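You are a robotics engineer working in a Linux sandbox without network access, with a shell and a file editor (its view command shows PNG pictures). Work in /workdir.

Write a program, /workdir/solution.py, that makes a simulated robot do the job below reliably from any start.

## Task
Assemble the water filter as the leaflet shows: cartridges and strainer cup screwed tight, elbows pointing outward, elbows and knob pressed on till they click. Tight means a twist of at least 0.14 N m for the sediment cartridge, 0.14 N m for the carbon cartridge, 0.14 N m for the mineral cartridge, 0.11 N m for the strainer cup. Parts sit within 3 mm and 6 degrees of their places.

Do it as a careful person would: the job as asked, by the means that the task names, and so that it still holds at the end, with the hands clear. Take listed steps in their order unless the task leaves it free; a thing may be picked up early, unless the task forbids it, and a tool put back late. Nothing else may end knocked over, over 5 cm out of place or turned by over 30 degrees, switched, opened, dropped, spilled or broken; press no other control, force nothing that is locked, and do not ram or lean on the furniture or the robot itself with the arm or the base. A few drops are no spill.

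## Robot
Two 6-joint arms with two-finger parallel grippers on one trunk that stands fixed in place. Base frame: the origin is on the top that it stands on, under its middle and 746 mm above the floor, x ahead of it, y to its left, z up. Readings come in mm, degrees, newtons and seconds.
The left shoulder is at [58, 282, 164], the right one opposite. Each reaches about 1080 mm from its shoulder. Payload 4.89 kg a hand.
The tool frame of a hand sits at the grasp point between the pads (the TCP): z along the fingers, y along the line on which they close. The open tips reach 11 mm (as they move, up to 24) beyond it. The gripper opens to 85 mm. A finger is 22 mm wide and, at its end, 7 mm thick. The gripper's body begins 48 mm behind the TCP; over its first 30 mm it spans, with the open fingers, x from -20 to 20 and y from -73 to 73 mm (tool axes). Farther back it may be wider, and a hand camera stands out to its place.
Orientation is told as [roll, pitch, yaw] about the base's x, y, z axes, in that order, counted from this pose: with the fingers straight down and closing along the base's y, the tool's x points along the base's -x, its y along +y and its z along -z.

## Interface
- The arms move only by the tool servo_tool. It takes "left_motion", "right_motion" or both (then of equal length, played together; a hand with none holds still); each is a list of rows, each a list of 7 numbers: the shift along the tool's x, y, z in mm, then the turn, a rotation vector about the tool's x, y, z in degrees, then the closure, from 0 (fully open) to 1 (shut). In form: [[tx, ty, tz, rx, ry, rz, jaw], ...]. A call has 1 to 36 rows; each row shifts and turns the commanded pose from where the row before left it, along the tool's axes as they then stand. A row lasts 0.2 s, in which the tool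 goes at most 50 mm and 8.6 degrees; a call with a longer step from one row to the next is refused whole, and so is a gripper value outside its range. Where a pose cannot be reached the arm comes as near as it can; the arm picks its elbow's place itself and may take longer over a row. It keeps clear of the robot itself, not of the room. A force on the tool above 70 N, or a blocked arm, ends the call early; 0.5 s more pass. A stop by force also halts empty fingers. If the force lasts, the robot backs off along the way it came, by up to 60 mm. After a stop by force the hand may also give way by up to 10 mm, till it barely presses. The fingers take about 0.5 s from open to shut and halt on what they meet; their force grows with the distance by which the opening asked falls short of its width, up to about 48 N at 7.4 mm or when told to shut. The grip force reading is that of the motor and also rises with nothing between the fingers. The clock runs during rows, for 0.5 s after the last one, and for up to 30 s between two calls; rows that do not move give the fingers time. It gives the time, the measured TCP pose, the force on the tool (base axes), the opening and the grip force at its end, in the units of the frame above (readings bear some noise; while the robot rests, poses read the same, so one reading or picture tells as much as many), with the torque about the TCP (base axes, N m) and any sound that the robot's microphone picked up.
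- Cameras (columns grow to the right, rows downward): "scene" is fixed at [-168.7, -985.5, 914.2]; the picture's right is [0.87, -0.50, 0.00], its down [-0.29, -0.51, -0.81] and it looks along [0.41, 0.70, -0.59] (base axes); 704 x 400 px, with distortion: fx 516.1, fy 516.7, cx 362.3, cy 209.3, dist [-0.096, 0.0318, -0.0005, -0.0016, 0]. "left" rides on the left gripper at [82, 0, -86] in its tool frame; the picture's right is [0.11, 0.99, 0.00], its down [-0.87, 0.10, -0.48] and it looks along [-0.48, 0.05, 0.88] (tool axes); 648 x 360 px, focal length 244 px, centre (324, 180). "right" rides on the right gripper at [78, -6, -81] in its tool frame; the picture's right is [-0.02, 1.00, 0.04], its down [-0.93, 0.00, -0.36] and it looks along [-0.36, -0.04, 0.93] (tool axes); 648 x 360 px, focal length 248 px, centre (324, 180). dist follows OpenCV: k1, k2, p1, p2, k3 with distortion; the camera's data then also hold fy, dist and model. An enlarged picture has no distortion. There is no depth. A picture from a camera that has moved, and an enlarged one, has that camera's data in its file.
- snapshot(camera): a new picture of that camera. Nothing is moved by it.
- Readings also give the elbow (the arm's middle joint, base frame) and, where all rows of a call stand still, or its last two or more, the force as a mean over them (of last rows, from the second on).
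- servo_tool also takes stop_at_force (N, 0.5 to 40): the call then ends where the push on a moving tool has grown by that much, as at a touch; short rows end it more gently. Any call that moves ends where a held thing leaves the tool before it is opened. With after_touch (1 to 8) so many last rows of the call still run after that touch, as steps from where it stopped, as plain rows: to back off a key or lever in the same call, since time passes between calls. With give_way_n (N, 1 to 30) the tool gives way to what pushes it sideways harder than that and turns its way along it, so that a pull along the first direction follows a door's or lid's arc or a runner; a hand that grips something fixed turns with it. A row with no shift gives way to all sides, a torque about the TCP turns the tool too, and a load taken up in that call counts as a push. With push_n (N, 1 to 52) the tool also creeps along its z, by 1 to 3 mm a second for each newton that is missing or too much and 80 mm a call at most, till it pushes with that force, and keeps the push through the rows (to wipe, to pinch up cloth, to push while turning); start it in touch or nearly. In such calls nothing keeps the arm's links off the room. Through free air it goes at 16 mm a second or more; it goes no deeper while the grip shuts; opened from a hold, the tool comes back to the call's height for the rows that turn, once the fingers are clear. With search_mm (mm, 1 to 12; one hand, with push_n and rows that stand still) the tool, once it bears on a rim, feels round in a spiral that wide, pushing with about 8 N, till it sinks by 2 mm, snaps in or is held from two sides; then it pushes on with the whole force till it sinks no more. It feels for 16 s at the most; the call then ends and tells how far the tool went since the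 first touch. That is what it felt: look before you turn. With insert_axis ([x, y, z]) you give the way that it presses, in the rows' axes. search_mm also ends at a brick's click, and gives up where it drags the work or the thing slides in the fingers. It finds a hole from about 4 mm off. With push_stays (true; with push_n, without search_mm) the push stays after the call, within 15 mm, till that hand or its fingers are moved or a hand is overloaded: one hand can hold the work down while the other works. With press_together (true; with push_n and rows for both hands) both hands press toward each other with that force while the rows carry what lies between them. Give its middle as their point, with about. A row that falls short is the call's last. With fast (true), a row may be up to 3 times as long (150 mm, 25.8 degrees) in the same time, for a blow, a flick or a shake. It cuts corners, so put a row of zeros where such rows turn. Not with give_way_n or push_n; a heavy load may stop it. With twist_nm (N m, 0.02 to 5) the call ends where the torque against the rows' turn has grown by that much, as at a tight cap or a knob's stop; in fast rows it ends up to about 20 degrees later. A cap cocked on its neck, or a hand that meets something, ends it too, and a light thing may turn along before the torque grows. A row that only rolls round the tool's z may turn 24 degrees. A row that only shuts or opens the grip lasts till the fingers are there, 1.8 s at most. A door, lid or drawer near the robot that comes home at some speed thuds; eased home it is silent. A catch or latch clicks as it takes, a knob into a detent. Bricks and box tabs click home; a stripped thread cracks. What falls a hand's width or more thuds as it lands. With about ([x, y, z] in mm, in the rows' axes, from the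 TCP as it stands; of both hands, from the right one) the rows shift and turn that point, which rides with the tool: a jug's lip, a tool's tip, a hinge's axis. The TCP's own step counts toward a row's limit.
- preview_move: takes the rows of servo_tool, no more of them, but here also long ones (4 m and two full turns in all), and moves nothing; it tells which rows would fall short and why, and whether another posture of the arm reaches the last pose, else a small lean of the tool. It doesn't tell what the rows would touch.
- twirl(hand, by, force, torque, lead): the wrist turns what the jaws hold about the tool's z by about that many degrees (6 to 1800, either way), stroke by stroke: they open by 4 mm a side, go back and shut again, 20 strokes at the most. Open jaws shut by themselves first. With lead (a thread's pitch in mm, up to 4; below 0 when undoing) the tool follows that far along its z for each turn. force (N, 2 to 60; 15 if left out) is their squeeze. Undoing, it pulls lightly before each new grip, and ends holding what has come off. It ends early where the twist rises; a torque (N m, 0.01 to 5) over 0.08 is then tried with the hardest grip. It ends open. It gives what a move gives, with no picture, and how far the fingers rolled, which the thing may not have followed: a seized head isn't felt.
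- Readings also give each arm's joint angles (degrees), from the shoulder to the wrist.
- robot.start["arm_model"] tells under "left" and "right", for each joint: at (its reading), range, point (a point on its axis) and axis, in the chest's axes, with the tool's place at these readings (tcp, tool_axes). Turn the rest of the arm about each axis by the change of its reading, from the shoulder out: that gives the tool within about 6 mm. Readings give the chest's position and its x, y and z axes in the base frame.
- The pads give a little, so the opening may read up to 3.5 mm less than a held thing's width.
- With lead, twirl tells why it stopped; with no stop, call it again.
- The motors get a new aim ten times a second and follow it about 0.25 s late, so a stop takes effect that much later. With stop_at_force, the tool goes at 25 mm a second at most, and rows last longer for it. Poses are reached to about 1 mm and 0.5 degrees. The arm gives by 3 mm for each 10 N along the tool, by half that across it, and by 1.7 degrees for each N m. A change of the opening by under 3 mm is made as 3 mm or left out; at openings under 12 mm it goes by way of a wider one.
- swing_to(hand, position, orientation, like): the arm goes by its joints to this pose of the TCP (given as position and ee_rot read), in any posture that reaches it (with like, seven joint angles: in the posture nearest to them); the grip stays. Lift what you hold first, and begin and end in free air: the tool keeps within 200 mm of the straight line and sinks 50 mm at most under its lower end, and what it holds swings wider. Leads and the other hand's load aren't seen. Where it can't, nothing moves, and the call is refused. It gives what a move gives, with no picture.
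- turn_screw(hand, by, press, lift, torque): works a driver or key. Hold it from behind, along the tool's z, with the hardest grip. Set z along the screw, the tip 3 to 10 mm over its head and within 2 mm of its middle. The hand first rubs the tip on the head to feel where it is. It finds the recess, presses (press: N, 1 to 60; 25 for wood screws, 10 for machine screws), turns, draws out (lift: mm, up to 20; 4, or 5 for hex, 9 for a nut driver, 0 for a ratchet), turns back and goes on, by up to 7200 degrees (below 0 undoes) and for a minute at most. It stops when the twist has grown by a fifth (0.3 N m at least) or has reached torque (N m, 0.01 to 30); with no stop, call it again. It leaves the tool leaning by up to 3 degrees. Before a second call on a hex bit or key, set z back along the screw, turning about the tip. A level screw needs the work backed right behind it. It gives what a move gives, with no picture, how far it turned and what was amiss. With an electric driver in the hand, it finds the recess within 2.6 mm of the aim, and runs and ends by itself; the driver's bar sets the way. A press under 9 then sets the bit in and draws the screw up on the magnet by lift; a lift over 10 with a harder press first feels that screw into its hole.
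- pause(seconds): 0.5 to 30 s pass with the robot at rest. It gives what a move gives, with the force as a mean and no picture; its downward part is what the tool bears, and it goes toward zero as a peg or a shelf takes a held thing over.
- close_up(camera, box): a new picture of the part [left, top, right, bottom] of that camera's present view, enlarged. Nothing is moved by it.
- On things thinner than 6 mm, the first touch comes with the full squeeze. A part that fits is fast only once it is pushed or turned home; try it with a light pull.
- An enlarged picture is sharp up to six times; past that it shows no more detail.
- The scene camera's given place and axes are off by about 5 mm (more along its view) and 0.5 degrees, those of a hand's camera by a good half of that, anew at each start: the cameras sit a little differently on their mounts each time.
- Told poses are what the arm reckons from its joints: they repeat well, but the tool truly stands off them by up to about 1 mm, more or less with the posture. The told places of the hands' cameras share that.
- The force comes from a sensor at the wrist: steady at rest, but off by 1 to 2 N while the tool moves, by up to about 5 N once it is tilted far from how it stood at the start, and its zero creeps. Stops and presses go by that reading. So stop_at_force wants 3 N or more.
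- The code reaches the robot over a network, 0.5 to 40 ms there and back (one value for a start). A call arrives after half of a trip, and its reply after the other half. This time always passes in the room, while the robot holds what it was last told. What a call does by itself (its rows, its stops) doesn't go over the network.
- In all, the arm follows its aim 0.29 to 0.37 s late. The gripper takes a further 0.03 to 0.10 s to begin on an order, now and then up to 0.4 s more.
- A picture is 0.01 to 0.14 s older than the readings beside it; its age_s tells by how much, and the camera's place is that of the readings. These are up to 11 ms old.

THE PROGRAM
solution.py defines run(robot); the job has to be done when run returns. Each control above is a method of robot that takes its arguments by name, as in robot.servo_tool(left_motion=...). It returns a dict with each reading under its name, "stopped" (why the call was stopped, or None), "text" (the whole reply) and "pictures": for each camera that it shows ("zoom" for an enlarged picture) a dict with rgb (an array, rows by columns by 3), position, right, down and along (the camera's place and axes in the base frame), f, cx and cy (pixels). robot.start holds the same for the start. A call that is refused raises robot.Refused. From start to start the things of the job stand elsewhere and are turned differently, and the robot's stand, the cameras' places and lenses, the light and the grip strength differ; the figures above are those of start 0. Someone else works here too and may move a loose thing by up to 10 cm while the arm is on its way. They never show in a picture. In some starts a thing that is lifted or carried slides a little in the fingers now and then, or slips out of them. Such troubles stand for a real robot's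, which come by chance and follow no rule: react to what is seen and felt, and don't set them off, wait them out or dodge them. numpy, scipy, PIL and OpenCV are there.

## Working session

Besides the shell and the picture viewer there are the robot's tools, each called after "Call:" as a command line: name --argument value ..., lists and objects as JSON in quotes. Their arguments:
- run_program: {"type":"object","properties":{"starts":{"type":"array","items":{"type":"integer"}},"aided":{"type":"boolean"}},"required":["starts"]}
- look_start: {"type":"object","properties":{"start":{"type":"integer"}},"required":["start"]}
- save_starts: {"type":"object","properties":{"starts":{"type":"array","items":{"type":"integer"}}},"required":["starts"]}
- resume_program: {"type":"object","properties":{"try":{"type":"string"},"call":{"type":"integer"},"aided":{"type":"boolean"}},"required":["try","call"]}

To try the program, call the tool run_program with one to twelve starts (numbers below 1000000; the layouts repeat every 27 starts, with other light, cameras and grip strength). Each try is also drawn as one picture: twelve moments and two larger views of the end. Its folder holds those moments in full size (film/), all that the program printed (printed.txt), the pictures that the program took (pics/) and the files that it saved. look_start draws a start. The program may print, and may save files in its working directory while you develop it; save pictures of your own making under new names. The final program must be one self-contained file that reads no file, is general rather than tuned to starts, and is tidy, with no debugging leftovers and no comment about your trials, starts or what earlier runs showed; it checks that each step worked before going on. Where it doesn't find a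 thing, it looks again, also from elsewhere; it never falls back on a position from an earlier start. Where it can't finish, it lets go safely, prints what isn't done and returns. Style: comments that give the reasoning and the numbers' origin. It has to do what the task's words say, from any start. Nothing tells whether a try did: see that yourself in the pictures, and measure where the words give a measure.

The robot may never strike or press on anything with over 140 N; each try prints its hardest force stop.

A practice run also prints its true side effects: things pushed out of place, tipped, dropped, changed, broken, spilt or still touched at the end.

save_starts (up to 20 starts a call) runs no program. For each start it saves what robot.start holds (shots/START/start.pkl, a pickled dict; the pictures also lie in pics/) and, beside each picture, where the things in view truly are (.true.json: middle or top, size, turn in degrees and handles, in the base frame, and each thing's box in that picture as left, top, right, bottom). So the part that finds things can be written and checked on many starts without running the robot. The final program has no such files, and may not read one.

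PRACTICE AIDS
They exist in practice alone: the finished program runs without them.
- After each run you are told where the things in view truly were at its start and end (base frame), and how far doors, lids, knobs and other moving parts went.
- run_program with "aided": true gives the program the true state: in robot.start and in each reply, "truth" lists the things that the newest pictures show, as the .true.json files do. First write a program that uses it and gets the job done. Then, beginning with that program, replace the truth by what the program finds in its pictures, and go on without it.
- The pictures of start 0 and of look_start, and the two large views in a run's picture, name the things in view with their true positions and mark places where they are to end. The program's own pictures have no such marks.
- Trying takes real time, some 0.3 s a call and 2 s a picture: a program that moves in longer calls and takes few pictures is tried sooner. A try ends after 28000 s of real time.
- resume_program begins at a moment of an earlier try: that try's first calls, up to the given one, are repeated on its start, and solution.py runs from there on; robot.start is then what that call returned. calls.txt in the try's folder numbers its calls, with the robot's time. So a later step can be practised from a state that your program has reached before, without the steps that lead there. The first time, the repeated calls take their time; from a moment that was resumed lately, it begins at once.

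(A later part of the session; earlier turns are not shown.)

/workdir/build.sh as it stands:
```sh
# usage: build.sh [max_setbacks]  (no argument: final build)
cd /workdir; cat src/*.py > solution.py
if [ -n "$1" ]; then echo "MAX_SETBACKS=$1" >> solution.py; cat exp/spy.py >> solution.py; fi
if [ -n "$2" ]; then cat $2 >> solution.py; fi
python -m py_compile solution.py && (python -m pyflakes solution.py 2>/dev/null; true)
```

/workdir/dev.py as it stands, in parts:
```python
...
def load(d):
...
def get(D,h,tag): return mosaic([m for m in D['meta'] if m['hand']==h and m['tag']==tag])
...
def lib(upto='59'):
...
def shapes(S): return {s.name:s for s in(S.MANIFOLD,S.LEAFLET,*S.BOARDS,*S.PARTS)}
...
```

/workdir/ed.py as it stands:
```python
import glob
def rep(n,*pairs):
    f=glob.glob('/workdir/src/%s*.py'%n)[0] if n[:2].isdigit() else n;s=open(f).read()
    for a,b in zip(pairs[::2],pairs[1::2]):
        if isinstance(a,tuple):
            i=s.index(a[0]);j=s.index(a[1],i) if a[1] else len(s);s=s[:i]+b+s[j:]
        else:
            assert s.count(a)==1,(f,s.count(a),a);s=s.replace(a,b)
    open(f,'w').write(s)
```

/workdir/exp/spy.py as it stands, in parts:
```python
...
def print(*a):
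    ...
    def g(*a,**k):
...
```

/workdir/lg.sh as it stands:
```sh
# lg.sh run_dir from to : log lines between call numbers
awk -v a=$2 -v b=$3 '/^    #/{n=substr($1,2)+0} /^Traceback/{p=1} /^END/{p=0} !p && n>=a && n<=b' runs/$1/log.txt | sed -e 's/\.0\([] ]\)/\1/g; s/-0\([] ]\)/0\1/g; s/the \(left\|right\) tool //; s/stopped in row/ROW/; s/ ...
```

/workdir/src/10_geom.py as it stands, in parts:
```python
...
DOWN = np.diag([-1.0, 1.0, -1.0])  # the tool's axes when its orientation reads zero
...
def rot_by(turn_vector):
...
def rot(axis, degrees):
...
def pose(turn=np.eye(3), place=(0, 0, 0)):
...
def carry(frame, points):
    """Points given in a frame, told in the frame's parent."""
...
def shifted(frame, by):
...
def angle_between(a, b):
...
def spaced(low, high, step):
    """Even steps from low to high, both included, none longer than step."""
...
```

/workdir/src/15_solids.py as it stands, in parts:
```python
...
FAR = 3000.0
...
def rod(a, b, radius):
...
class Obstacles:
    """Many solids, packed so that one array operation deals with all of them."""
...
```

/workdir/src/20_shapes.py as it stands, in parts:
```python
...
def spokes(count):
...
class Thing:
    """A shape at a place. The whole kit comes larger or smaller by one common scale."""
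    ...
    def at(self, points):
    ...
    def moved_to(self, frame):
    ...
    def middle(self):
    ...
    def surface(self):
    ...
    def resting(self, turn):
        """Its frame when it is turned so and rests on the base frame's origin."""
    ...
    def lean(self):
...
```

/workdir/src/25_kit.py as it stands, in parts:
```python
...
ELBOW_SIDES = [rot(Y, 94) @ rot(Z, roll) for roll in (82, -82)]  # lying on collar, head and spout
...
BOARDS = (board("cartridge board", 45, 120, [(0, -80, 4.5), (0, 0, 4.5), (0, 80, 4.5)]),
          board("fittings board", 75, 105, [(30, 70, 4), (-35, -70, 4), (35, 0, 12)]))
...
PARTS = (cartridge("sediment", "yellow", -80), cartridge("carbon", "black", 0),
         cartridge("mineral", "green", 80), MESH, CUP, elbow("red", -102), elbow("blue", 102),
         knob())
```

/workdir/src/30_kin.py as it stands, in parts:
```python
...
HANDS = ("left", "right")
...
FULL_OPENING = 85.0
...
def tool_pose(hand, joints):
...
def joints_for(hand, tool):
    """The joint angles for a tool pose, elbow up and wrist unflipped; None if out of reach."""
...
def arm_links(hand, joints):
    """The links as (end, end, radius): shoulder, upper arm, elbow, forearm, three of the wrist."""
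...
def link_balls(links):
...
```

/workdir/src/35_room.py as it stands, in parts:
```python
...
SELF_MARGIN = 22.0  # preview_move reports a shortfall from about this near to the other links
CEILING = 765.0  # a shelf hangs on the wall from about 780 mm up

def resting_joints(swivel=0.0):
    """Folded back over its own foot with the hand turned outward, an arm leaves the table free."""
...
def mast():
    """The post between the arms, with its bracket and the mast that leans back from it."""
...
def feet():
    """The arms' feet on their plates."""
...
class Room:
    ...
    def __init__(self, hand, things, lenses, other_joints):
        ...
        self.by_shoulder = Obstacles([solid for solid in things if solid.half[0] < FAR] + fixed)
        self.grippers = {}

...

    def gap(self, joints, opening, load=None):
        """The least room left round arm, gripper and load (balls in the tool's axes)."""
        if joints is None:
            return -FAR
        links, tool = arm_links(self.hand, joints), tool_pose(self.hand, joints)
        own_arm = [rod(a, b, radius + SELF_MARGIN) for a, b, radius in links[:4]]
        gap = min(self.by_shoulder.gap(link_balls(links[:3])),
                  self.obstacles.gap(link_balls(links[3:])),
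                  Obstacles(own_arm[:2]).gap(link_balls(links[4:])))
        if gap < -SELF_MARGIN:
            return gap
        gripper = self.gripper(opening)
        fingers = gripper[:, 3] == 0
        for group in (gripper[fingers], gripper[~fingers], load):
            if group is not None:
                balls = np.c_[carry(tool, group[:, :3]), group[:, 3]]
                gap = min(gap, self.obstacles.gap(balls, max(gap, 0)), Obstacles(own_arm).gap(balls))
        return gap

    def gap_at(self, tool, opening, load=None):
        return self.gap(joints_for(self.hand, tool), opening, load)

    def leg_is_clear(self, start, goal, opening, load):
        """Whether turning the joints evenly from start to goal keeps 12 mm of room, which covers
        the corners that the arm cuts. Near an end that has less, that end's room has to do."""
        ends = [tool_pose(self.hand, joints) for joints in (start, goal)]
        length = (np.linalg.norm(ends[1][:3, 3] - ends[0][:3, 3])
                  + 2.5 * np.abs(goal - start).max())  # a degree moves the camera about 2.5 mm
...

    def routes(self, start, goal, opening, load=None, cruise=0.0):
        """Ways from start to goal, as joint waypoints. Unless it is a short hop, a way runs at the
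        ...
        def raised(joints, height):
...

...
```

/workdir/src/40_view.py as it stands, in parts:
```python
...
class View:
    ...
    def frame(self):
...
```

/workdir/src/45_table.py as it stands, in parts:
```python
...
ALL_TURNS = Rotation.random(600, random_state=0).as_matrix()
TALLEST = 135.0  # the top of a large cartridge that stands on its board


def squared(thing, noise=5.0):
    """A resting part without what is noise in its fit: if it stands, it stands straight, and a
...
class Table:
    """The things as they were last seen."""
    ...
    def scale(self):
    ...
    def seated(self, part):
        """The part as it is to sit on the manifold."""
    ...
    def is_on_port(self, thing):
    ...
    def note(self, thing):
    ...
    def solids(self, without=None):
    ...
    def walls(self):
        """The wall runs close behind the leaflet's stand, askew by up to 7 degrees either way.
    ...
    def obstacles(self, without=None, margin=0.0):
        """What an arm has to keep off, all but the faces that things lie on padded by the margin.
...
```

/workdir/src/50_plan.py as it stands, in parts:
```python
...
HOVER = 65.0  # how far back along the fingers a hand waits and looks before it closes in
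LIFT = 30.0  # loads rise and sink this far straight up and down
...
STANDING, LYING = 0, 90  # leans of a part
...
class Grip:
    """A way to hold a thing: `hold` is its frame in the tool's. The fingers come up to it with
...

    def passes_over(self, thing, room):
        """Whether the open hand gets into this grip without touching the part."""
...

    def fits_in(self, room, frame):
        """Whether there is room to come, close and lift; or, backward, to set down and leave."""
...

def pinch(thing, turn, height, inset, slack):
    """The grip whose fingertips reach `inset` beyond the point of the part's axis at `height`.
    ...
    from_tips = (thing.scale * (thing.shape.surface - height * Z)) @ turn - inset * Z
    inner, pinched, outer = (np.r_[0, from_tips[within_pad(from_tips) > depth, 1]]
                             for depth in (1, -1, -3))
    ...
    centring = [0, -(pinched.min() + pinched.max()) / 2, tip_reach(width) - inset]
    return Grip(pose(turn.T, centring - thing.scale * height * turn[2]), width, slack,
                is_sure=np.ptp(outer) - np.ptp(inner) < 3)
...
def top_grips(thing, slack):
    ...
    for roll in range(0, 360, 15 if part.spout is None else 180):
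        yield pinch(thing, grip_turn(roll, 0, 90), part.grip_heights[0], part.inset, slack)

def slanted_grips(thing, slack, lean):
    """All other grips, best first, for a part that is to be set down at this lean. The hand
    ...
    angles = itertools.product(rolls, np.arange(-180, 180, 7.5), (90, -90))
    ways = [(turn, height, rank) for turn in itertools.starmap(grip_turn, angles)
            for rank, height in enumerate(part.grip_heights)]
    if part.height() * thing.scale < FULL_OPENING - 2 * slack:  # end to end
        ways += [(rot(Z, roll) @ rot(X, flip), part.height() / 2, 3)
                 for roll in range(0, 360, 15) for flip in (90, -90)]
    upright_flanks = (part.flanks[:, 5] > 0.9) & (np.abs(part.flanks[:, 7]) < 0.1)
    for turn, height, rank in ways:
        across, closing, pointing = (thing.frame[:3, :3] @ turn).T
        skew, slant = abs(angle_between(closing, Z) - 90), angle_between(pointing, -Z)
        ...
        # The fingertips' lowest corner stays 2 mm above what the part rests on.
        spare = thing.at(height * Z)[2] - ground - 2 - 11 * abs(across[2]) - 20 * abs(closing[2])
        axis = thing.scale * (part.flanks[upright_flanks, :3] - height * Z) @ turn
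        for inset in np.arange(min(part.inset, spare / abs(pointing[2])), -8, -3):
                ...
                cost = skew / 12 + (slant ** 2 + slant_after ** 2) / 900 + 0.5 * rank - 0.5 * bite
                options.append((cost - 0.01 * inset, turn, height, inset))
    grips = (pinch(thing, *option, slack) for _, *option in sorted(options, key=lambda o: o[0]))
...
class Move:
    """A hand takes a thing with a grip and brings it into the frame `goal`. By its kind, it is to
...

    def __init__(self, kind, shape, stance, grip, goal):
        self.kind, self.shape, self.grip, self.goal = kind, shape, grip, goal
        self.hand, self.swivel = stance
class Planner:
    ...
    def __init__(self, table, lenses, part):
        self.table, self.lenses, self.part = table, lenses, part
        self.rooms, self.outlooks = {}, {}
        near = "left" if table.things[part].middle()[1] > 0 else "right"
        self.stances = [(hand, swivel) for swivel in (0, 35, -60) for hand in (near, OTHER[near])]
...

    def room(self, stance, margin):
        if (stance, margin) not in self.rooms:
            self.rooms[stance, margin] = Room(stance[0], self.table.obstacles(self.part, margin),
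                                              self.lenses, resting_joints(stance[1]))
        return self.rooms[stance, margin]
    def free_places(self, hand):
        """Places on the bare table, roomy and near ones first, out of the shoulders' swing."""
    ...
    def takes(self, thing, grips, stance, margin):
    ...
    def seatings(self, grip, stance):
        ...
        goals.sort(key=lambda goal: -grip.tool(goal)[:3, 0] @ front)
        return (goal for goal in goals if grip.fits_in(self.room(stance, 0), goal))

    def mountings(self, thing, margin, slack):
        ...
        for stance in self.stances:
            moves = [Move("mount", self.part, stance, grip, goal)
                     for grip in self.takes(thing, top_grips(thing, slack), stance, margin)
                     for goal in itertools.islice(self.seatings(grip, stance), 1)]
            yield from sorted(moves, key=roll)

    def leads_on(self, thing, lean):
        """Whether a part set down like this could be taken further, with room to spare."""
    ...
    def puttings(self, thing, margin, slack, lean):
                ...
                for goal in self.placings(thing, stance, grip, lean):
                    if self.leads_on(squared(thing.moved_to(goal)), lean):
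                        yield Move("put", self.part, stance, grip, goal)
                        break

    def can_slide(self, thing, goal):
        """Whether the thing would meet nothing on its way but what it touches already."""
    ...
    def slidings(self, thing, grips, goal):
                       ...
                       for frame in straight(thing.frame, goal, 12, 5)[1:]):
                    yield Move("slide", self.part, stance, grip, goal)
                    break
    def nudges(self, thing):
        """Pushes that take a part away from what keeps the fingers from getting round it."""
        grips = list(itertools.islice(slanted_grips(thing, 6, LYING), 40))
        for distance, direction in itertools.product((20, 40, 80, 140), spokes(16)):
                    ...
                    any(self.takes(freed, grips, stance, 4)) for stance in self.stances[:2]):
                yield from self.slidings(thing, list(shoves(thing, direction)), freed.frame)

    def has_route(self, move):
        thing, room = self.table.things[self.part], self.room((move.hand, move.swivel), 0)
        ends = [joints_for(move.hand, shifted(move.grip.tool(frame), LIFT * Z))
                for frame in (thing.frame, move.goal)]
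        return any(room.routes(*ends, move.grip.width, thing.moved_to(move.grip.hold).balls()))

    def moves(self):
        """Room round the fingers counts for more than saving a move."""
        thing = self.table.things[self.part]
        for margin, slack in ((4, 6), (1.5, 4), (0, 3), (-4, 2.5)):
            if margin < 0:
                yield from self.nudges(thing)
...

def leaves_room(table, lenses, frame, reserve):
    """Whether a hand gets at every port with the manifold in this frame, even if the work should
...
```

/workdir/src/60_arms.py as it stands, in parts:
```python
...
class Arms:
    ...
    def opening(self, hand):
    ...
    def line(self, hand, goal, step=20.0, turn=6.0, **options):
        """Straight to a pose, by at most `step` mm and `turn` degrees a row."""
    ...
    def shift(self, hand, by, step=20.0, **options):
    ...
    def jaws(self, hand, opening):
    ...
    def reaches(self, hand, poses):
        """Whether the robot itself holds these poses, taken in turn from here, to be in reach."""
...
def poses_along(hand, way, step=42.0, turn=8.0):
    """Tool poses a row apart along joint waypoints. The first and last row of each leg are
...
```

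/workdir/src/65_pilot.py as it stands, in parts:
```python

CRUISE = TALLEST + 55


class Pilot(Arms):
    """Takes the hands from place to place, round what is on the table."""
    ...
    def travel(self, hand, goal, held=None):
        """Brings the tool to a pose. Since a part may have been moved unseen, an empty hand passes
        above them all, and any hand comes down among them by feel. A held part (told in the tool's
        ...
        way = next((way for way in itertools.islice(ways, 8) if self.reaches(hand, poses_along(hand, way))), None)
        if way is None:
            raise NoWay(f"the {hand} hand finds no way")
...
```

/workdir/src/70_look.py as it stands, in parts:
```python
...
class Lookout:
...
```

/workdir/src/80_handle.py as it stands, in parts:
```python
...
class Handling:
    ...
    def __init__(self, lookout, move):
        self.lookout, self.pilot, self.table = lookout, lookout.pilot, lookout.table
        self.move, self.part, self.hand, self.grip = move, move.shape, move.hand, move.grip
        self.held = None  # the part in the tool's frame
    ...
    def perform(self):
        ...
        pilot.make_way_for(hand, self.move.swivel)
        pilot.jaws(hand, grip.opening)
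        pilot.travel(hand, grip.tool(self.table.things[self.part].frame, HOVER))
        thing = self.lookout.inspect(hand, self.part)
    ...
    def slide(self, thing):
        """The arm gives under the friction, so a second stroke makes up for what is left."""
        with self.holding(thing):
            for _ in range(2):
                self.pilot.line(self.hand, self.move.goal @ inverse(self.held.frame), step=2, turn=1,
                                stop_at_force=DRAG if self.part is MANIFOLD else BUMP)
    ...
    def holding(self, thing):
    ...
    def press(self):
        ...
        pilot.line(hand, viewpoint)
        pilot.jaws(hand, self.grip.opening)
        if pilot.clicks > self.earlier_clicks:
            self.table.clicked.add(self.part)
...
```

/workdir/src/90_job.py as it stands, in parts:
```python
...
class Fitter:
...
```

View /tmp/a.png

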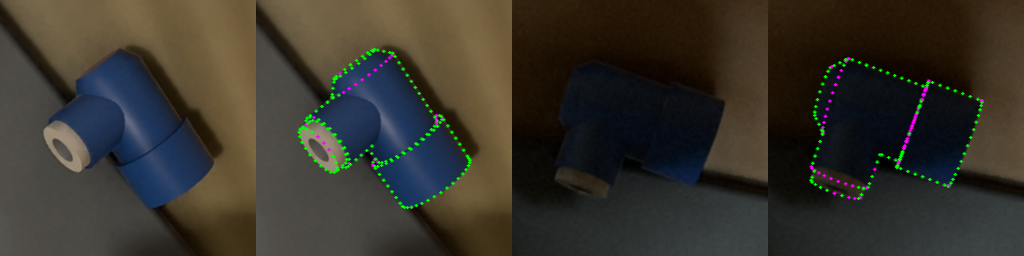

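```bash
cd /workdir; export OMP_NUM_THREADS=1 OPENBLAS_NUM_THREADS=1; python - <<'E'
from ed import rep
rep('35',
('    def gap(self, joints','    def leg_is_clear'),'''    def gap(self, joints, opening, load=None):
        """The least room left round arm, gripper and load (balls in the tool's axes). The robot
        guards its own links, so a little room beyond their margin counts threefold."""
        if joints is None:
            return -FAR
        links, tool = arm_links(self.hand, joints), tool_pose(self.hand, joints)
        own_arm = [rod(a, b, radius + SELF_MARGIN) for a, b, radius in links[:4]]
        gap = min(self.by_shoulder.gap(link_balls(links[:3])),
                  self.obstacles.gap(link_balls(links[3:])),
                  3 * Obstacles(own_arm[:2]).gap(link_balls(links[4:])))
        if gap < -SELF_MARGIN:
            return gap
        gripper, own_arm = self.gripper(opening), Obstacles(own_arm)
        fingers = gripper[:, 3] == 0
        for group in (gripper[fingers], gripper[~fingers], load):
            if group is not None:
                balls = np.c_[carry(tool, group[:, :3]), group[:, 3]]
                gap = min(gap, self.obstacles.gap(balls, max(gap, 0)), 3 * own_arm.gap(balls, 10))
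        return gap

    def gap_at(self, tool, opening):
        key = (*tool[:3, :3].round(2).flat, *tool[:3, 3].round(1), round(opening * 2))
        if key not in self.gaps:
            self.gaps[key] = self.gap(joints_for(self.hand, tool), opening)
        return self.gaps[key]

''',
'self.grippers = {}','self.grippers, self.gaps = {}, {}',
('    def routes(self',None),'''    def raised(self, joints, height, opening, load):
        """The joints once the tool has risen straight to this height, or as far as is free."""
        tool, least = tool_pose(self.hand, joints), min(self.gap(joints, opening, load), 12) - 1
        for rise in spaced(0, max(height - tool[2, 3], 0), 25)[1:]:
            above = joints_for(self.hand, shifted(tool, rise * Z))
            if self.gap(above, opening, load) < least:
                break
            joints = above
        return joints

    def detours(self, start, goal, opening, load):
        """Grows a tree of random legs from each end, none lower than the ends, till they join."""
        def nearest(tree, joints):
            return min(tree, key=lambda branch: np.linalg.norm(branch[-1] - joints))

        lowest = min(tool_pose(self.hand, joints)[2, 3] for joints in (start, goal))
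        dice, trees = np.random.default_rng(0), ([[start]], [[goal]])
        for spread, side in zip(np.linspace(10, 45, 400), itertools.cycle((0, 1))):
            aim = start + dice.uniform(0, 1, 6) * (goal - start) + dice.normal(0, spread, 6)
            branch = nearest(trees[side], aim)
            tool = tool_pose(self.hand, spaced(branch[-1], aim, 45)[1])
            tip = joints_for(self.hand, tool)
            if (tool[2, 3] > lowest - 20 and self.gap(tip, opening, load) > 12
                    and self.leg_is_clear(branch[-1], tip, opening, load)):
                trees[side].append([*branch, tip])
                rest = nearest(trees[1 - side], tip)
                if self.leg_is_clear(tip, rest[-1], opening, load):
                    yield [*branch, tip, *reversed(rest)][::-1 if side else 1]

    def routes(self, start, goal, opening, load=None):
        """Ways from start to goal, as joint waypoints. Since a part may have been moved unseen, an
        empty hand passes above them all. A load goes as low as it can, so that it can't fall far."""
        ends = np.array([tool_pose(self.hand, joints)[:3, 3] for joints in (start, goal)])
        if math.dist(*ends) < 60 and self.leg_is_clear(start, goal, opening, load):
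            yield [start, goal]
        lowest, tops = max(ends[:, 2].min(), CRUISE if load is None else 0), [(start, goal)]
        for height in lowest + np.arange(0, 201, 40):
            a, b = (self.raised(joints, height, opening, load) for joints in tops[-1])
            if not all(self.leg_is_clear(*leg, opening, load) for leg in ((start, a), (b, goal))):
                break
            tops.append((a, b))
            if self.leg_is_clear(a, b, opening, load):
                yield [start, a, b, goal]
        for way in self.detours(*tops[:3][-1], opening, load):
            yield [start, *way, goal]
''',
'''CEILING =''','''TALLEST = 135.0  # the top of a large cartridge that stands on its board
CRUISE = TALLEST + 55  # for the TCP, so that the fingers pass above that at any slant
CEILING =''')
rep('45','''TALLEST = 135.0  # the top of a large cartridge that stands on its board
''','')
rep('65','''CRUISE = TALLEST + 55


''','',
('        """Brings the tool to a pose. Since','        if way is None'),'''        """Brings the tool to a pose; among the things, it comes down by feel. A held part is told
        in the tool's frame."""
        joints, room = joints_for(hand, goal), self.room(hand, held and held.shape)
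        ways = [] if joints is None else room.routes(self.joints(hand), joints, self.opening(hand),
                                                     held and held.balls())
        way = next((way for way in itertools.islice(ways, 8)
                    if self.reaches(hand, poses_along(hand, way))), None)
''')
rep('50',
'''    def passes_over(''','''    def narrowed(self):
        """To let go of a part on the crowded manifold, the fingers open by 3 mm a side only."""
        return Grip(self.hold, self.width, 3)

    def passes_over(''',
('def pinch(','    inner, pinched'),'''def pinch(thing, turn, point, inset, slack):
    """The grip whose fingertips reach `inset` beyond this point of the part. It isn't sure if a
    collar or spout is only just caught or only just missed."""
    from_tips = (thing.scale * (thing.shape.surface - point)) @ turn - inset * Z
''',
'thing.scale * height * turn[2]','thing.scale * point @ turn',
'part.grip_heights[0], part.inset, slack)','part.grip_heights[0] * Z, part.inset, slack)',
'ways = [(turn, height, rank) for','ways = [(turn, height * Z, rank) for',
('''    if part.height() * thing.scale <''','    upright_flanks'),'''    if part.height() * thing.scale < FULL_OPENING - 2 * slack:
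        # End to end; the flat ends also hold off centre, which keeps the pads off a board's edge.
        turns = [rot(Z, roll) @ rot(X, flip) for roll in range(0, 360, 15) for flip in (90, -90)]
        ways += [(turn, part.height() / 2 * Z + aside * turn[:, 0], 3)
                 for turn in turns for aside in (0, 5, -5)]
''',
'for turn, height, rank in ways','for turn, point, rank in ways',
'thing.at(height * Z)[2] - ground','thing.at(point)[2] - ground',
':3] - height * Z) @ turn',':3] - point) @ turn',
'turn, height, inset))','turn, point, inset))',
'if grip.fits_in(self.room(stance, 0), goal))','if grip.narrowed().fits_in(self.room(stance, 0), goal))',
('    def has_route','    def moves(self)'),'''    def has_route(self, move):
        """Whether the hand finds its way from its rest to the part, on with it, and back."""
        thing, room = self.table.things[self.part], self.room((move.hand, move.swivel), 0)
        grip, frames = move.grip, (thing.frame, move.goal)
        lifted = [joints_for(move.hand, shifted(grip.tool(frame), LIFT * Z)) for frame in frames]
        waiting = [joints_for(move.hand, grip.tool(frame, HOVER)) for frame in frames]
        return (any(room.routes(*lifted, grip.width, thing.moved_to(grip.hold).balls()))
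                and all(any(room.routes(resting_joints(), joints, grip.opening))
                        for joints in waiting))

''',
('        grips = list(itertools.islice(slanted_grips(thing, 6, LYING), 40))','                yield from self.slidings(thing, list(shoves'),'''        def is_free(thing):
            return any(any(self.takes(thing, grips, stance, 4)) for stance in self.stances[:2])

        grips = list(itertools.islice(slanted_grips(thing, 6, LYING), 40))
        distances = () if is_free(thing) else (25, 45, 80, 140)
        for distance, direction in itertools.product(distances, spokes(16)):
            freed = thing.moved_to(shifted(thing.frame, distance * direction))
            if self.can_slide(thing, freed.frame) and is_free(freed):
''')
rep('80','''            pilot.jaws(hand, grip.opening)
            pilot.shift(hand, -HOVER''','''            pilot.jaws(hand, self.grip.opening)
            pilot.shift(hand, -HOVER''',
'''            with self.holding(thing):
                if not table.is_on_port(thing):''','''            with self.holding(thing):
                self.grip = self.grip.narrowed()
                if not table.is_on_port(thing):''')
E
cat > mktables.py <<'E'
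from dev import *
for run in sys.argv[1:]:
    R=pickle.load(open('runs/%s/views.pkl'%run,'rb'));r=[r for r in R if r['tag']=='inspect'][0];pickle.dump(r['table'],open('tables/%d.pkl'%(int(run.split('start')[1])%27),'wb'))
E
python mktables.py 018_start{5,6,11,16,20}
cat > fake.py <<'E'
# kinematic dry run of the whole job: fake.py layout[:seed] ...
from dev import *
S=lib('99');from sol import *
SH=shapes(S);lens={'left':np.array([82,0,-86.]),'right':np.array([78,-6,-81.])}
class Robot:
    class Refused(Exception): pass
    def __init__(s):
        s.t={h:tool_pose(h,resting_joints()) for h in HANDS};s.w={h:85. for h in HANDS};s.start=s.read();s.rows=0
        s.start['pictures']={h:dict(position=carry(s.t[h],lens[h]),right=s.t[h][:3,:3]@[0,1,0],down=s.t[h][:3,:3]@[-.9,0,-.436],along=s.t[h][:3,:3]@[-.436,0,.9],f=245,rgb=np.zeros((360,648,3))) for h in HANDS}
    def read(s):
        r=dict(stopped=None,text='')
        for h in HANDS: r.update({h+'_position':s.t[h][:3,3],h+'_ee_rot':Rotation.from_matrix(s.t[h][:3,:3]@DOWN).as_euler('xyz',degrees=True),h+'_gripper_width':s.w[h],h+'_contact_force':[0,0,0],h+'_torque':[0,0,0]})
        for h in HANDS:
            q=joints_for(h,s.t[h])
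            if q is not None: r[h+'_joint angles']=np.insert(q,2,0)
        return r
    def servo_tool(s,**k):
        h='left' if 'left_motion' in k else 'right'
        for r in k[h+'_motion']: s.t[h]=s.t[h]@pose(rot_by(np.array(r[3:6])),r[:3]);s.w[h]=85*(1-r[6]);s.rows+=1
        return s.read()
    def preview_move(s,**k): return dict(text='')
def out(x): sys.stdout.write(x);sys.stdout.flush()
S.print=lambda x:out('<%s>'%x)
def survey(s): s.table.surveyed=True
Lookout.survey=survey;Lookout.inspect=lambda s,h,sh:s.table.things[sh];Lookout.inspect_hold=lambda s,h,held:held;Lookout.inspect_seat=lambda s,h,p:s.table.seated(p)
Handling.squeeze=lambda s:s.pilot.jaws(s.hand,s.grip.width);Handling.press=Handling.sink=lambda s:None
Handling.touch_down=lambda s,tool,h:s.pilot.line(s.hand,tool)
def screw(s):
    n=3*len(s.stroke_poses()[0])-3
    if n<60: out('arc%d'%n)
Handling.screw=screw
_p=Handling.perform;G={}
def perform(s):
    m=s.move;g=m.grip;T=s.table;tl=lambda f:angle_between(g.tool(f)[:3,2],-Z);t0=time.process_time()-G['t']
    if G.get('p')!=s.part: out(' '+s.part.name[:2]+':');G['p']=s.part
    out('%s%s%s%s%s'%(m.hand[0].upper(),m.swivel or '','' if m.kind=='mount' else 'SLIDE' if m.kind=='slide' else 's' if m.goal[2,2]>.9 else 'l','' if g.opening-g.width>11 or m.kind=='slide' else '!%.1f'%((g.opening-g.width)/2),'' if t0<8 else '[%.0fs]'%t0))
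    try: _p(s)
    except NoWay: out('NOWAY');raise
    finally: G['t']=time.process_time()
Handling.perform=perform
def table(a):
    s,_,seed=a.partition(':');T=Table();T.surveyed=True
    for k,v in pickle.load(open('tables/%s.pkl'%s,'rb')).items():T.note(Thing(SH[k],*v))
    if seed:
        d=np.random.default_rng(int(seed)*100+int(s))
        for p in PARTS:
            t=T.things[p]
            for _ in range(200):
                turn=rot(Z,d.uniform(0,360))@(t.frame[:3,:3] if p.spout is None or t.lean()<5 else ELBOW_SIDES[d.integers(2)]);xy=t.middle()+d.uniform(0,100)*rot(Z,d.uniform(0,360))[0]
                on=any(Obstacles(T.things[b].solids()[:1]).distances([[*xy[:2],T.height()+5]])[0,0]<0 for b in BOARDS)
                n=t.moved_to(shifted(t.resting(turn),[*xy[:2],T.height()+on*10*T.scale()]))
                if Obstacles(T.solids(p)+mast()+feet()+T.walls()).distances(n.surface()+Z).min()>0 and xy[0]>120: T.note(n);break
    return T
if __name__=='__main__':
  for a in sys.argv[1:]:
    R=Robot();F=Fitter(R);F.table.__dict__=table(a).__dict__;F.pilot.draw_in=lambda:None
    out(a);G['t']=t0=time.process_time();F.assemble();out(' => %s %.0fs\n'%([p.name for p in F.to_do()] or 'ok',time.process_time()-t0))
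E
(timeout 560 python fake.py 1 20 16 > /tmp/a.txt 2>&1 &); timeout 560 python fake.py 5 6 11 0 2 3 4; cat /tmp/a.txt
```

```text
5 se:LsL ca:LsL mi:LsL me:R st:RlRsRarc45 re:RlRsR bl:RsL fl:R => ok 16s
6 se:L ca:LsL mi:LsL me:R st:RsRarc48 re:RSLIDERlRsR bl:RlRsR fl:L => ok 17s
11 ma:RSLIDE[33s] se:LsL ca:LlLsL mi:LsL me:L st:RsRarc48 re:RlLsR bl:LsL fl:RsR => ok 58s
0 se:LsL ca:LsL mi:L me:RsR st:RsRarc45 re:LsL bl:RlRsR fl:L => ok 19s
2 se:L ca:LsL mi:LlLsL me:R st:RsRarc48 re:RlLsL bl:RsR fl:R => ok 18s
3 se:LlLsL ca:RsR mi:LsL me:L st:RsLarc45 re:LsR bl:RsR fl:RsL => ok 26s
4 se:RsL ca:L mi:LsL me:R st:RlRsRarc45 re:RsL bl:RsR fl:L => ok 18s
1 ma:RSLIDE[80s] se:L ca:RsL mi:LsL me:L st:L35sLarc48 re:L35l!4.0R35sL bl:RlRsR fl:RsL => ok 110s
20 se:LsL ca:LsL mi:LsL me:R st:RsRarc45 re:RlRsR bl:RlRsR fl:L => ok 16s
16
```

```bash
cd /workdir; export OMP_NUM_THREADS=1 OPENBLAS_NUM_THREADS=1; python - <<'E'
from ed import rep
rep('50','''        self.places = {hand: list(itertools.islice(self.free_places(hand), 8)) for hand in HANDS}
''','''
    @functools.cached_property
    def places(self):
        return {hand: list(itertools.islice(self.free_places(hand), 8)) for hand in HANDS}
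''')
E
pkill -f fake.py; (timeout 570 python fake.py 16 8 9 10 12 17 {0,1,2,3,4,5,6,8,9,10,12,17,20}:1 > /tmp/a.txt 2>&1 &); timeout 570 python fake.py {0,2,3,4,5,6,8,9,10,12,17,20}:{2,3} > /tmp/b.txt 2>&1; cat /tmp/a.txt /tmp/b.txt | sed 's/arc4[0-9]//' | grep -v '=> ok [12][0-9]s$'; cat /tmp/a.txt /tmp/b.txt | grep -c '=> ok'
```

```text
16 ma:RSLIDE[63s] se:LsL ca:LsL mi:LsL me:L st:RlRsR re:LsL bl:RlRsR fl:RsR => ok 82s
8 se:LsL ca:LsL mi:RsR me:Rl[9s]RsR st:RsR re:RlLsL bl:RsL fl:R => ok 30s
0:1 se:Rs[107s]R ca:LsR mi:LsL me:RsR st:RlRsR re:RlRsR bl:LsL fl:R => ok 128s
1:1 ma:RSLIDE[65s] se:L ca:LsL mi:R35sL me:L st:RsL re:L35lLsL bl:RsR fl:L => ok 89s
8:2 se:LsL ca:LlLsL mi:LsL me:Rl[9s]RsR st:LsL re:RlRsR bl:LsL fl:R => ok 30s
8:3 se:LsL ca:RsR mi:R35sL me:Rl[9s]RsR st:RsL re:LlRsL bl:RsL fl:L => ok 36s
36
```

```bash
cd /workdir; export OMP_NUM_THREADS=1 OPENBLAS_NUM_THREADS=1; tail -n1 /tmp/a.txt; echo; tail -n1 /tmp/b.txt; echo; cat > t22.py <<'E'
from fake import *
import cProfile,pstats,signal
def boom(*a): raise KeyboardInterrupt
signal.signal(signal.SIGALRM,boom)
a=sys.argv[1];R=Robot();F=Fitter(R);F.table.__dict__=table(a).__dict__;F.pilot.draw_in=lambda:None;G['t']=time.process_time()
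print({s.name[:4]:t.middle()[:2].round().tolist() for s,t in F.table.things.items()})
pr=cProfile.Profile();pr.enable();signal.alarm(200)
try: F.assemble()
except KeyboardInterrupt: pass
pr.disable();st=pstats.Stats(pr).stats;print()
for k,v in st.items():
    if k[2] in 'moves has_route detours puttings placings leads_on mountings nudges slanted_grips seatings fits_in gap travel'.split(): print(k[2],v[1],'%.0fs'%v[3],end='; ')
E
python t22.py 0:1
```

```text
8:1
20:3 se:LsL ca:LsL mi:LsL me:R st:RsRarc45 re:RlLsL bl:RsR fl:L => ok 17s

{'mani': [309.0, -3.0], 'leaf': [495.0, -3.0], 'sedi': [290.0, 324.0], 'mine': [121.0, 214.0], 'red ': [542.0, -318.0], 'blue': [418.0, -220.0], 'flow': [282.0, -205.0], 'carb': [401.0, 118.0], 'stra': [326.0, -217.0], 'mesh': [458.0, -208.0], 'cart': [305.0, 218.0], 'fitt': [331.0, -254.0]}
 se:Rs[158s]R ca:LsR mi:LsL me:RsR st:RlRsRarc45 re:RlRsR bl:LsL fl:R
travel 41 9s; fits_in 2505 8s; mountings 17 3s; seatings 154 0s; moves 34 175s; leads_on 78 1s; slanted_grips 13 3s; puttings 87 10s; gap 93846 169s; has_route 80 162s; gap 745222 62s; detours 89 146s; placings 155 1s; moves 34 175s; 
```

```bash
cd /workdir; export OMP_NUM_THREADS=1 OPENBLAS_NUM_THREADS=1; pkill -f fake.py; python t22.py 8:1
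```

```text
{'mani': [275.0, 138.0], 'leaf': [484.0, 101.0], 'sedi': [345.0, 374.0], 'mine': [233.0, 320.0], 'red ': [424.0, -230.0], 'blue': [322.0, -88.0], 'flow': [317.0, -248.0], 'carb': [354.0, 255.0], 'stra': [320.0, -51.0], 'mesh': [416.0, -182.0], 'cart': [328.0, 352.0], 'fitt': [276.0, -145.0]}
 se:LsL ca:RsR mi:LsL me:Rl[12s]RsR st:RlLsLarc48 re:RsR bl:RsL fl:R
travel 42 9s; fits_in 1527 13s; mountings 16 3s; seatings 151 0s; moves 34 28s; leads_on 11 1s; slanted_grips 13 3s; puttings 24 18s; gap 15248 29s; has_route 17 8s; gap 116505 15s; detours 14 1s; placings 583 0s; moves 34 29s; 
```

```bash
cd /workdir; export OMP_NUM_THREADS=1 OPENBLAS_NUM_THREADS=1; python - <<'E'
from ed import rep
rep('00','import re\n','import re\nimport time\n')
rep('50','''        self.rooms, self.outlooks = {}, {}
''','''        self.rooms, self.outlooks, self.dead_ends = {}, {}, collections.Counter()
        self.deadline = math.inf
''',
'''    def room(self, stance, margin):
''','''    def room(self, stance, margin):
        if time.process_time() > self.deadline:
            raise TimeoutError
''',
'''            yield from sorted(moves, key=roll)''','''            yield from filter(self.has_route, sorted(moves, key=roll))''',
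'''                    if self.leads_on(squared(thing.moved_to(goal)), lean):
                        yield Move("put", self.part, stance, grip, goal)
                        break''','''                    move = Move("put", thing, stance, grip, goal)
                    if self.leads_on(squared(thing.moved_to(goal)), lean) and self.has_route(move):
                        yield move
                        break''',
'Move("mount", self.part,','Move("mount", thing,','Move("slide", self.part,','Move("slide", thing,',
'''    def __init__(self, kind, shape, stance, grip, goal):
        self.kind, self.shape, self.grip, self.goal = kind, shape, grip, goal''','''    def __init__(self, kind, thing, stance, grip, goal):
        self.kind, self.thing, self.grip, self.goal = kind, thing, grip, goal''',
('    def has_route','def leaves_room'),'''    def has_route(self, move):
        """Whether the hand finds its way from its rest to the part, on with it, and back. A search
        that fails takes long, so after two the hand is written off for this errand."""
        grip, frames, stance = move.grip, (move.thing.frame, move.goal), (move.hand, move.swivel)
        errand = (stance, *(tuple(frame[:2, 3] // 50) for frame in frames))
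        if self.dead_ends[errand] >= 2:
            return False
        lifted = [joints_for(move.hand, shifted(grip.tool(frame), LIFT * Z)) for frame in frames]
        waiting = [joints_for(move.hand, grip.tool(frame, HOVER)) for frame in frames]
        room = self.room(stance, 0)
        found = (any(room.routes(*lifted, grip.width, move.thing.moved_to(grip.hold).balls()))
                 and all(any(room.routes(resting_joints(), end, grip.opening)) for end in waiting))
        self.dead_ends[errand] += not found
        return found

    def moves(self):
        """Room round the fingers counts for more than saving a move. Each kind of move gets a
        minute of thought; one that exists is mostly found within seconds."""
        thing, searches = self.table.things[self.part], []
        for margin, slack in ((4, 6), (1.5, 4), (0, 3), (-4, 2.5)):
            if margin < 0:
                searches.append(self.nudges(thing))
            if thing.lean() < 10:
                searches.append(self.mountings(thing, margin, slack))
            searches += [self.puttings(thing, margin, slack, lean) for lean in (STANDING, LYING)]
        for search in searches:
            self.deadline = time.process_time() + 60
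            with contextlib.suppress(TimeoutError):
                yield from search


''')
rep('80','self.move, self.part, self.hand, self.grip = move, move.shape, move.hand, move.grip','self.move, self.part, self.hand, self.grip = move, move.thing.shape, move.hand, move.grip')
E
sh build.sh 6; python fake.py 0:1 6; nohup setsid nice -n 19 python fake.py {0,2,3,4,5,6,8,9,10,12,17,20}:{4,5,6,7} > /tmp/a.txt 2>&1 &
```

```text
0:1 se:Rs[38s]R ca:LsL mi:LsL me:RsR st:RlRsRarc45 re:RlRsR bl:LsL fl:R => ok 63s
6 se:L ca:LsL mi:LsL me:R st:RsRarc48 re:RSLIDERlRsR bl:RlRsR fl:L => ok 16s
```

```bash
cd /workdir; sh lg.sh 018_start20 122 136 170; grep 'search sedi' runs/018_start20/log.txt | head -3
```

```text
#122 143 l n12 stop=8 [280.4 141.6 98.1] [32.3 -18.9 -31.8] F[-1 -1 0] Mz0.04 w61.2/0 
inspect sedi [321.1 165.4 31.3] lean89.2 ERR[0.1 0.4 0.3] -0.8 q0.38 v23
#125 145 l n3 [283.1 142.8 90.9] [31.8 -18.6 -32.1] F[-1.1 -0.3 0] Mz-0.01 w61.2/0 
#126 148 l n16 stop=8 [312.7 159.4 45.1] [31.7 -18.5 -31.6] F[-0.8 -0.7 -0.1] Mz0.04 w61.2/0 
#127 150 l n2 [312.6 159.3 45.4] [31.7 -18.6 -31.6] F[-0.9 -0.9 0.2] Mz0.06 w48.8/54 
#128 153 l n9 stop=8 [311.5 159.3 75.3] [31.7 -18.5 -31.6] F[-0.9 -0.9 -2] Mz0.03 w48.8/53 
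#130 154 l n26 [315.6 155.2 163.9] [31.6 -18.7 -31.8] F[-1 -0.7 0] Mz0.02 w0.0/43 : the held thing left the tool
#131 156 l n2 [315.6 155.2 164] [31.7 -18.6 -31.7] F[-0.9 -0.6 -0.1] Mz0.01 w61.2/0 
#132 158 l n8 [282.6 136.5 216] [31.7 -18.6 -31.7] F[-0.5 -0.6 -0.7] Mz0.03 w61.2/0 
!! 158.2 #132 Setback: ROW 4 (left hand): the held thing left the tool; the commanded pose is now the measured one.
SURVEY 158.2 #132 q v23
#134 161 l n12 [365.4 28.5 357.5] [-3.9 6.3 -0.4] F[0 -0.3 -0.2] Mz0.00 w61.2/0 
find_manifold mani [302.5 -64.3 23] lean0 ERR[-1.5 -0.3 0] yaw-0.6 s1.021/1.023 q0.43 v24
  search sedi [321.8 165.2 31.3] lean89.6 ERR[0.8 0.2 0.3] -0.4 q0.32 v22
  search sedi [329.7 171.0 31.4] lean90.0 ERR[-0.3 -0.0 -0.6] 0.0 q0.29 v30
```

Call:
run_program --starts '[1,9,22,24,3,7,13]' --aided true

```text
start 1: the program ran to its end; ended at 1518 s after 900 calls; force stops 0; side effects: none; picture: runs/019_start1/film.png
truly, at the start (base frame, mm): filter manifold middle [212.0, -68.0, 25.0], turned 178.0 degrees; mesh strainer middle [291.0, -269.0, 25.0], turned -180.0 degrees; sediment cartridge middle [228.0, 225.0, 67.0], turned 131.0 degrees; carbon cartridge middle [330.0, 246.0, 34.0], turned -116.0 degrees; mineral cartridge middle [151.0, 177.0, 33.0], turned 153.0 degrees; strainer cup middle [259.0, -217.0, 26.0], turned -165.0 degrees; red elbow middle [163.0, -205.0, 19.0], turned -153.0 degrees; blue elbow middle [363.0, -279.0, 10.0], turned 148.0 degrees; flow knob middle [160.0, -327.0, 22.0], turned 80.0 degrees; water filter leaflet middle [524.0, 0.0, 131.0], turned -96.0 degrees; fittings board middle [224.0, -255.0, 8.0], turned -84.0 degrees
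truly, at the end (base frame, mm): filter manifold middle [206.0, -93.0, 25.0], turned -172.0 degrees; mesh strainer middle [238.0, -43.0, 52.0], turned -172.0 degrees; sediment cartridge middle [295.0, -111.0, 97.0], turned 38.0 degrees; carbon cartridge middle [210.0, -123.0, 97.0], turned 7.0 degrees; mineral cartridge middle [126.0, -135.0, 97.0], turned -104.0 degrees; strainer cup middle [238.0, -43.0, 58.0], turned -4.0 degrees; red elbow middle [313.0, -33.0, 59.0], turned -172.0 degrees; blue elbow middle [86.0, -65.0, 59.0], turned -172.0 degrees; flow knob middle [162.0, -54.0, 52.0], turned 68.0 degrees; fittings board middle [224.0, -255.0, 8.0], turned -84.0 degrees; cartridge board middle [227.0, 225.0, 8.0], turned -88.0 degrees; water filter leaflet middle [524.0, 0.0, 131.0], turned -96.0 degrees
The filter is assembled.

start 9: the program ran to its end; ended at 1245 s after 731 calls; force stops 0; side effects: none; picture: runs/019_start9/film.png
truly, at the start (base frame, mm): filter manifold middle [294.0, 21.0, 24.0], turned 177.0 degrees; mesh strainer middle [283.0, -200.0, 24.0], turned -113.0 degrees; sediment cartridge middle [310.0, 207.0, 32.0], turned 176.0 degrees; carbon cartridge middle [446.0, 271.0, 31.0], turned 180.0 degrees; mineral cartridge middle [199.0, 211.0, 28.0], turned 118.0 degrees; strainer cup middle [425.0, -234.0, 20.0], turned 97.0 degrees; red elbow middle [372.0, -268.0, 18.0], turned 109.0 degrees; blue elbow middle [324.0, -146.0, 15.0], turned -44.0 degrees; flow knob middle [236.0, -251.0, 21.0], turned 17.0 degrees; cartridge board middle [346.0, 239.0, 8.0], turned -86.0 degrees; water filter leaflet middle [580.0, -20.0, 133.0], turned -101.0 degrees; fittings board middle [282.0, -220.0, 8.0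], turned -95.0 degrees
truly, at the end (base frame, mm): filter manifold middle [293.0, 21.0, 24.0], turned 177.0 degrees; mesh strainer middle [331.0, 59.0, 48.0], turned -85.0 degrees; sediment cartridge middle [369.0, -11.0, 89.0], turned 17.0 degrees; carbon cartridge middle [292.0, -6.0, 89.0], turned 151.0 degrees; mineral cartridge middle [215.0, -2.0, 89.0], turned 11.0 degrees; strainer cup middle [331.0, 59.0, 53.0], turned 109.0 degrees; red elbow middle [399.0, 55.0, 54.0], turned 177.0 degrees; blue elbow middle [192.0, 67.0, 54.0], turned 175.0 degrees; flow knob middle [261.0, 63.0, 48.0], turned 44.0 degrees; cartridge board middle [346.0, 239.0, 8.0], turned -86.0 degrees; water filter leaflet middle [580.0, -20.0, 133.0], turned -101.0 degrees; fittings board middle [282.0, -220.0, 8.0], turned -95.0 degrees
The filter is assembled.

start 22: the program ran to its end; ended at 1252 s after 733 calls; force stops 0; side effects: none; picture: runs/019_start22/film.png
truly, at the start (base frame, mm): filter manifold middle [302.0, 6.0, 19.0], turned 7.0 degrees; mesh strainer middle [457.0, -243.0, 10.0], turned 112.0 degrees; sediment cartridge middle [293.0, 202.0, 28.0], turned 159.0 degrees; carbon cartridge middle [358.0, 284.0, 28.0], turned -137.0 degrees; mineral cartridge middle [194.0, 216.0, 28.0], turned 83.0 degrees; strainer cup middle [334.0, -124.0, 15.0], turned 112.0 degrees; red elbow middle [271.0, -135.0, 4.0], turned -1.0 degrees; blue elbow middle [430.0, -113.0, 4.0], turned -80.0 degrees; flow knob middle [212.0, -306.0, 16.0], turned -171.0 degrees; water filter leaflet middle [559.0, 12.0, 126.0], turned -83.0 degrees; fittings board middle [315.0, -233.0, 2.0], turned -88.0 degrees; cartridge board middle [266.0,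 247.0, 2.0], turned -92.0 degrees
truly, at the end (base frame, mm): filter manifold middle [301.0, 8.0, 19.0], turned 7.0 degrees; mesh strainer middle [270.0, -39.0, 45.0], turned 150.0 degrees; sediment cartridge middle [216.0, 26.0, 88.0], turned -16.0 degrees; carbon cartridge middle [297.0, 37.0, 88.0], turned -80.0 degrees; mineral cartridge middle [378.0, 47.0, 88.0], turned -97.0 degrees; strainer cup middle [270.0, -39.0, 50.0], turned -111.0 degrees; red elbow middle [197.0, -49.0, 51.0], turned 7.0 degrees; blue elbow middle [415.0, -20.0, 51.0], turned 8.0 degrees; flow knob middle [343.0, -30.0, 45.0], turned 77.0 degrees; water filter leaflet middle [559.0, 12.0, 126.0], turned -83.0 degrees; fittings board middle [315.0, -233.0, 2.0], turned -88.0 degrees; cartridge board middle [266.0, 247.0, 2.0], turned -92.0 degrees
The filter is assembled.

start 24: the program ran to its end; ended at 1084 s after 635 calls; force stops 0; side effects: none; picture: runs/019_start24/film.png
truly, at the start (base frame, mm): filter manifold middle [299.0, 83.0, 23.0], turned -84.0 degrees; mesh strainer middle [257.0, -82.0, 14.0], turned -15.0 degrees; sediment cartridge middle [377.0, 366.0, 31.0], turned 59.0 degrees; carbon cartridge middle [361.0, 245.0, 22.0], turned -107.0 degrees; mineral cartridge middle [273.0, 354.0, 31.0], turned -138.0 degrees; strainer cup middle [352.0, -145.0, 24.0], turned 24.0 degrees; red elbow middle [251.0, -130.0, 19.0], turned 126.0 degrees; blue elbow middle [414.0, -81.0, 13.0], turned -163.0 degrees; flow knob middle [249.0, -206.0, 20.0], turned 44.0 degrees; water filter leaflet middle [586.0, 128.0, 131.0], turned -84.0 degrees; fittings board middle [329.0, -169.0, 7.0], turned -86.0 degrees; cartridge board middle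 [269.0, 312.0, 7.0], turned -81.0 degrees
truly, at the end (base frame, mm): filter manifold middle [299.0, 84.0, 23.0], turned -84.0 degrees; mesh strainer middle [252.0, 115.0, 48.0], turned 51.0 degrees; sediment cartridge middle [318.0, 167.0, 91.0], turned 9.0 degrees; carbon cartridge middle [327.0, 87.0, 91.0], turned 95.0 degrees; mineral cartridge middle [336.0, 7.0, 91.0], turned -13.0 degrees; strainer cup middle [253.0, 115.0, 54.0], turned 88.0 degrees; red elbow middle [245.0, 187.0, 55.0], turned -83.0 degrees; blue elbow middle [269.0, -28.0, 55.0], turned -84.0 degrees; flow knob middle [261.0, 43.0, 49.0], turned 71.0 degrees; fittings board middle [329.0, -169.0, 7.0], turned -86.0 degrees; cartridge board middle [269.0, 312.0, 7.0], turned -81.0 degrees; water filter leaflet middle [586.0, 128.0, 131.0], turned -84.0 degrees
The filter is assembled.

start 3: the program ran to its end; ended at 1395 s after 824 calls; force stops 0; side effects: none; picture: runs/019_start3/film.png
truly, at the start (base frame, mm): filter manifold middle [290.0, 2.0, 20.0], turned 81.0 degrees; mesh strainer middle [276.0, -278.0, 20.0], turned 119.0 degrees; sediment cartridge middle [174.0, 224.0, 28.0], turned 76.0 degrees; carbon cartridge middle [274.0, 297.0, 28.0], turned 103.0 degrees; mineral cartridge middle [390.0, 217.0, 28.0], turned 179.0 degrees; strainer cup middle [223.0, -161.0, 21.0], turned -17.0 degrees; red elbow middle [280.0, -225.0, 14.0], turned -125.0 degrees; blue elbow middle [357.0, -281.0, 6.0], turned 16.0 degrees; flow knob middle [136.0, -278.0, 17.0], turned 165.0 degrees; water filter leaflet middle [539.0, 48.0, 128.0], turned -97.0 degrees; cartridge board middle [284.0, 251.0, 4.0], turned -89.0 degrees
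truly, at the end (base frame, mm): filter manifold middle [289.0, 1.0, 20.0], turned 82.0 degrees; mesh strainer middle [326.0, -40.0, 45.0], turned 140.0 degrees; sediment cartridge middle [250.0, -73.0, 87.0], turned -127.0 degrees; carbon cartridge middle [261.0, 6.0, 87.0], turned -92.0 degrees; mineral cartridge middle [273.0, 84.0, 87.0], turned -93.0 degrees; strainer cup middle [325.0, -40.0, 50.0], turned -93.0 degrees; red elbow middle [315.0, -110.0, 51.0], turned 82.0 degrees; blue elbow middle [346.0, 101.0, 51.0], turned 82.0 degrees; flow knob middle [336.0, 31.0, 45.0], turned -175.0 degrees; water filter leaflet middle [539.0, 48.0, 128.0], turned -97.0 degrees; cartridge board middle [284.0, 251.0, 4.0], turned -89.0 degrees; fittings board middle [217.0, -222.0, 4.0], turned -97.0 degrees
The filter is assembled.

start 7: the program ran to its end; ended at 1348 s after 809 calls; force stops 0; side effects: none; picture: runs/019_start7/film.png
truly, at the start (base frame, mm): filter manifold middle [288.0, 72.0, 18.0], turned 75.0 degrees; mesh strainer middle [383.0, -122.0, 18.0], turned 168.0 degrees; sediment cartridge middle [395.0, 320.0, 59.0], turned 76.0 degrees; carbon cartridge middle [309.0, 317.0, 59.0], turned -7.0 degrees; mineral cartridge middle [262.0, 275.0, 27.0], turned 79.0 degrees; strainer cup middle [322.0, -172.0, 19.0], turned 72.0 degrees; red elbow middle [368.0, -229.0, 12.0], turned 78.0 degrees; blue elbow middle [395.0, -181.0, 12.0], turned 173.0 degrees; flow knob middle [263.0, -234.0, 15.0], turned 57.0 degrees; water filter leaflet middle [590.0, 53.0, 125.0], turned -95.0 degrees; fittings board middle [329.0, -177.0, 1.0], turned -93.0 degrees
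truly, at the end (base frame, mm): filter manifold middle [287.0, 73.0, 18.0], turned 75.0 degrees; mesh strainer middle [320.0, 24.0, 45.0], turned -168.0 degrees; sediment cartridge middle [236.0, -1.0, 89.0], turned -37.0 degrees; carbon cartridge middle [259.0, 80.0, 89.0], turned -110.0 degrees; mineral cartridge middle [281.0, 161.0, 89.0], turned 37.0 degrees; strainer cup middle [319.0, 25.0, 50.0], turned -116.0 degrees; red elbow middle [300.0, -47.0, 51.0], turned 75.0 degrees; blue elbow middle [359.0, 169.0, 51.0], turned 75.0 degrees; flow knob middle [339.0, 97.0, 45.0], turned 81.0 degrees; water filter leaflet middle [590.0, 53.0, 125.0], turned -95.0 degrees; cartridge board middle [309.0, 317.0, 1.0], turned -88.0 degrees; fittings board middle [329.0, -177.0, 1.0], turned -93.0 degrees
The filter is assembled.

start 13: the program ran to its end; ended at 1592 s after 1005 calls; force stops 1, the hardest at 70 N; side effects: none; picture: runs/019_start13/film.png
truly, at the start (base frame, mm): filter manifold middle [289.0, -14.0, 15.0], turned -101.0 degrees; mesh strainer middle [354.0, -266.0, 15.0], turned -139.0 degrees; sediment cartridge middle [457.0, 246.0, 14.0], turned 4.0 degrees; carbon cartridge middle [361.0, 163.0, 23.0], turned 59.0 degrees; mineral cartridge middle [135.0, 164.0, 14.0], turned -60.0 degrees; strainer cup middle [279.0, -210.0, 15.0], turned 9.0 degrees; red elbow middle [204.0, -156.0, 1.0], turned -110.0 degrees; blue elbow middle [379.0, -293.0, 9.0], turned -162.0 degrees; flow knob middle [239.0, -283.0, 12.0], turned -159.0 degrees; water filter leaflet middle [583.0, 52.0, 123.0], turned -90.0 degrees; fittings board middle [287.0, -277.0, -1.0], turned -90.0 degrees
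truly, at the end (base frame, mm): filter manifold middle [290.0, -10.0, 15.0], turned -101.0 degrees; mesh strainer middle [257.0, 31.0, 39.0], turned -89.0 degrees; sediment cartridge middle [331.0, 61.0, 80.0], turned 28.0 degrees; carbon cartridge middle [317.0, -15.0, 80.0], turned 166.0 degrees; mineral cartridge middle [302.0, -91.0, 80.0], turned 29.0 degrees; strainer cup middle [257.0, 32.0, 44.0], turned -19.0 degrees; red elbow middle [269.0, 100.0, 45.0], turned -99.0 degrees; blue elbow middle [231.0, -105.0, 45.0], turned -101.0 degrees; flow knob middle [244.0, -37.0, 39.0], turned -140.0 degrees; cartridge board middle [281.0, 196.0, -1.0], turned -96.0 degrees; fittings board middle [287.0, -277.0, -1.0], turned -90.0 degrees; water filter leaflet middle [583.0, 52.0, 123.0], turned -90.0 degrees
The filter is assembled.
```

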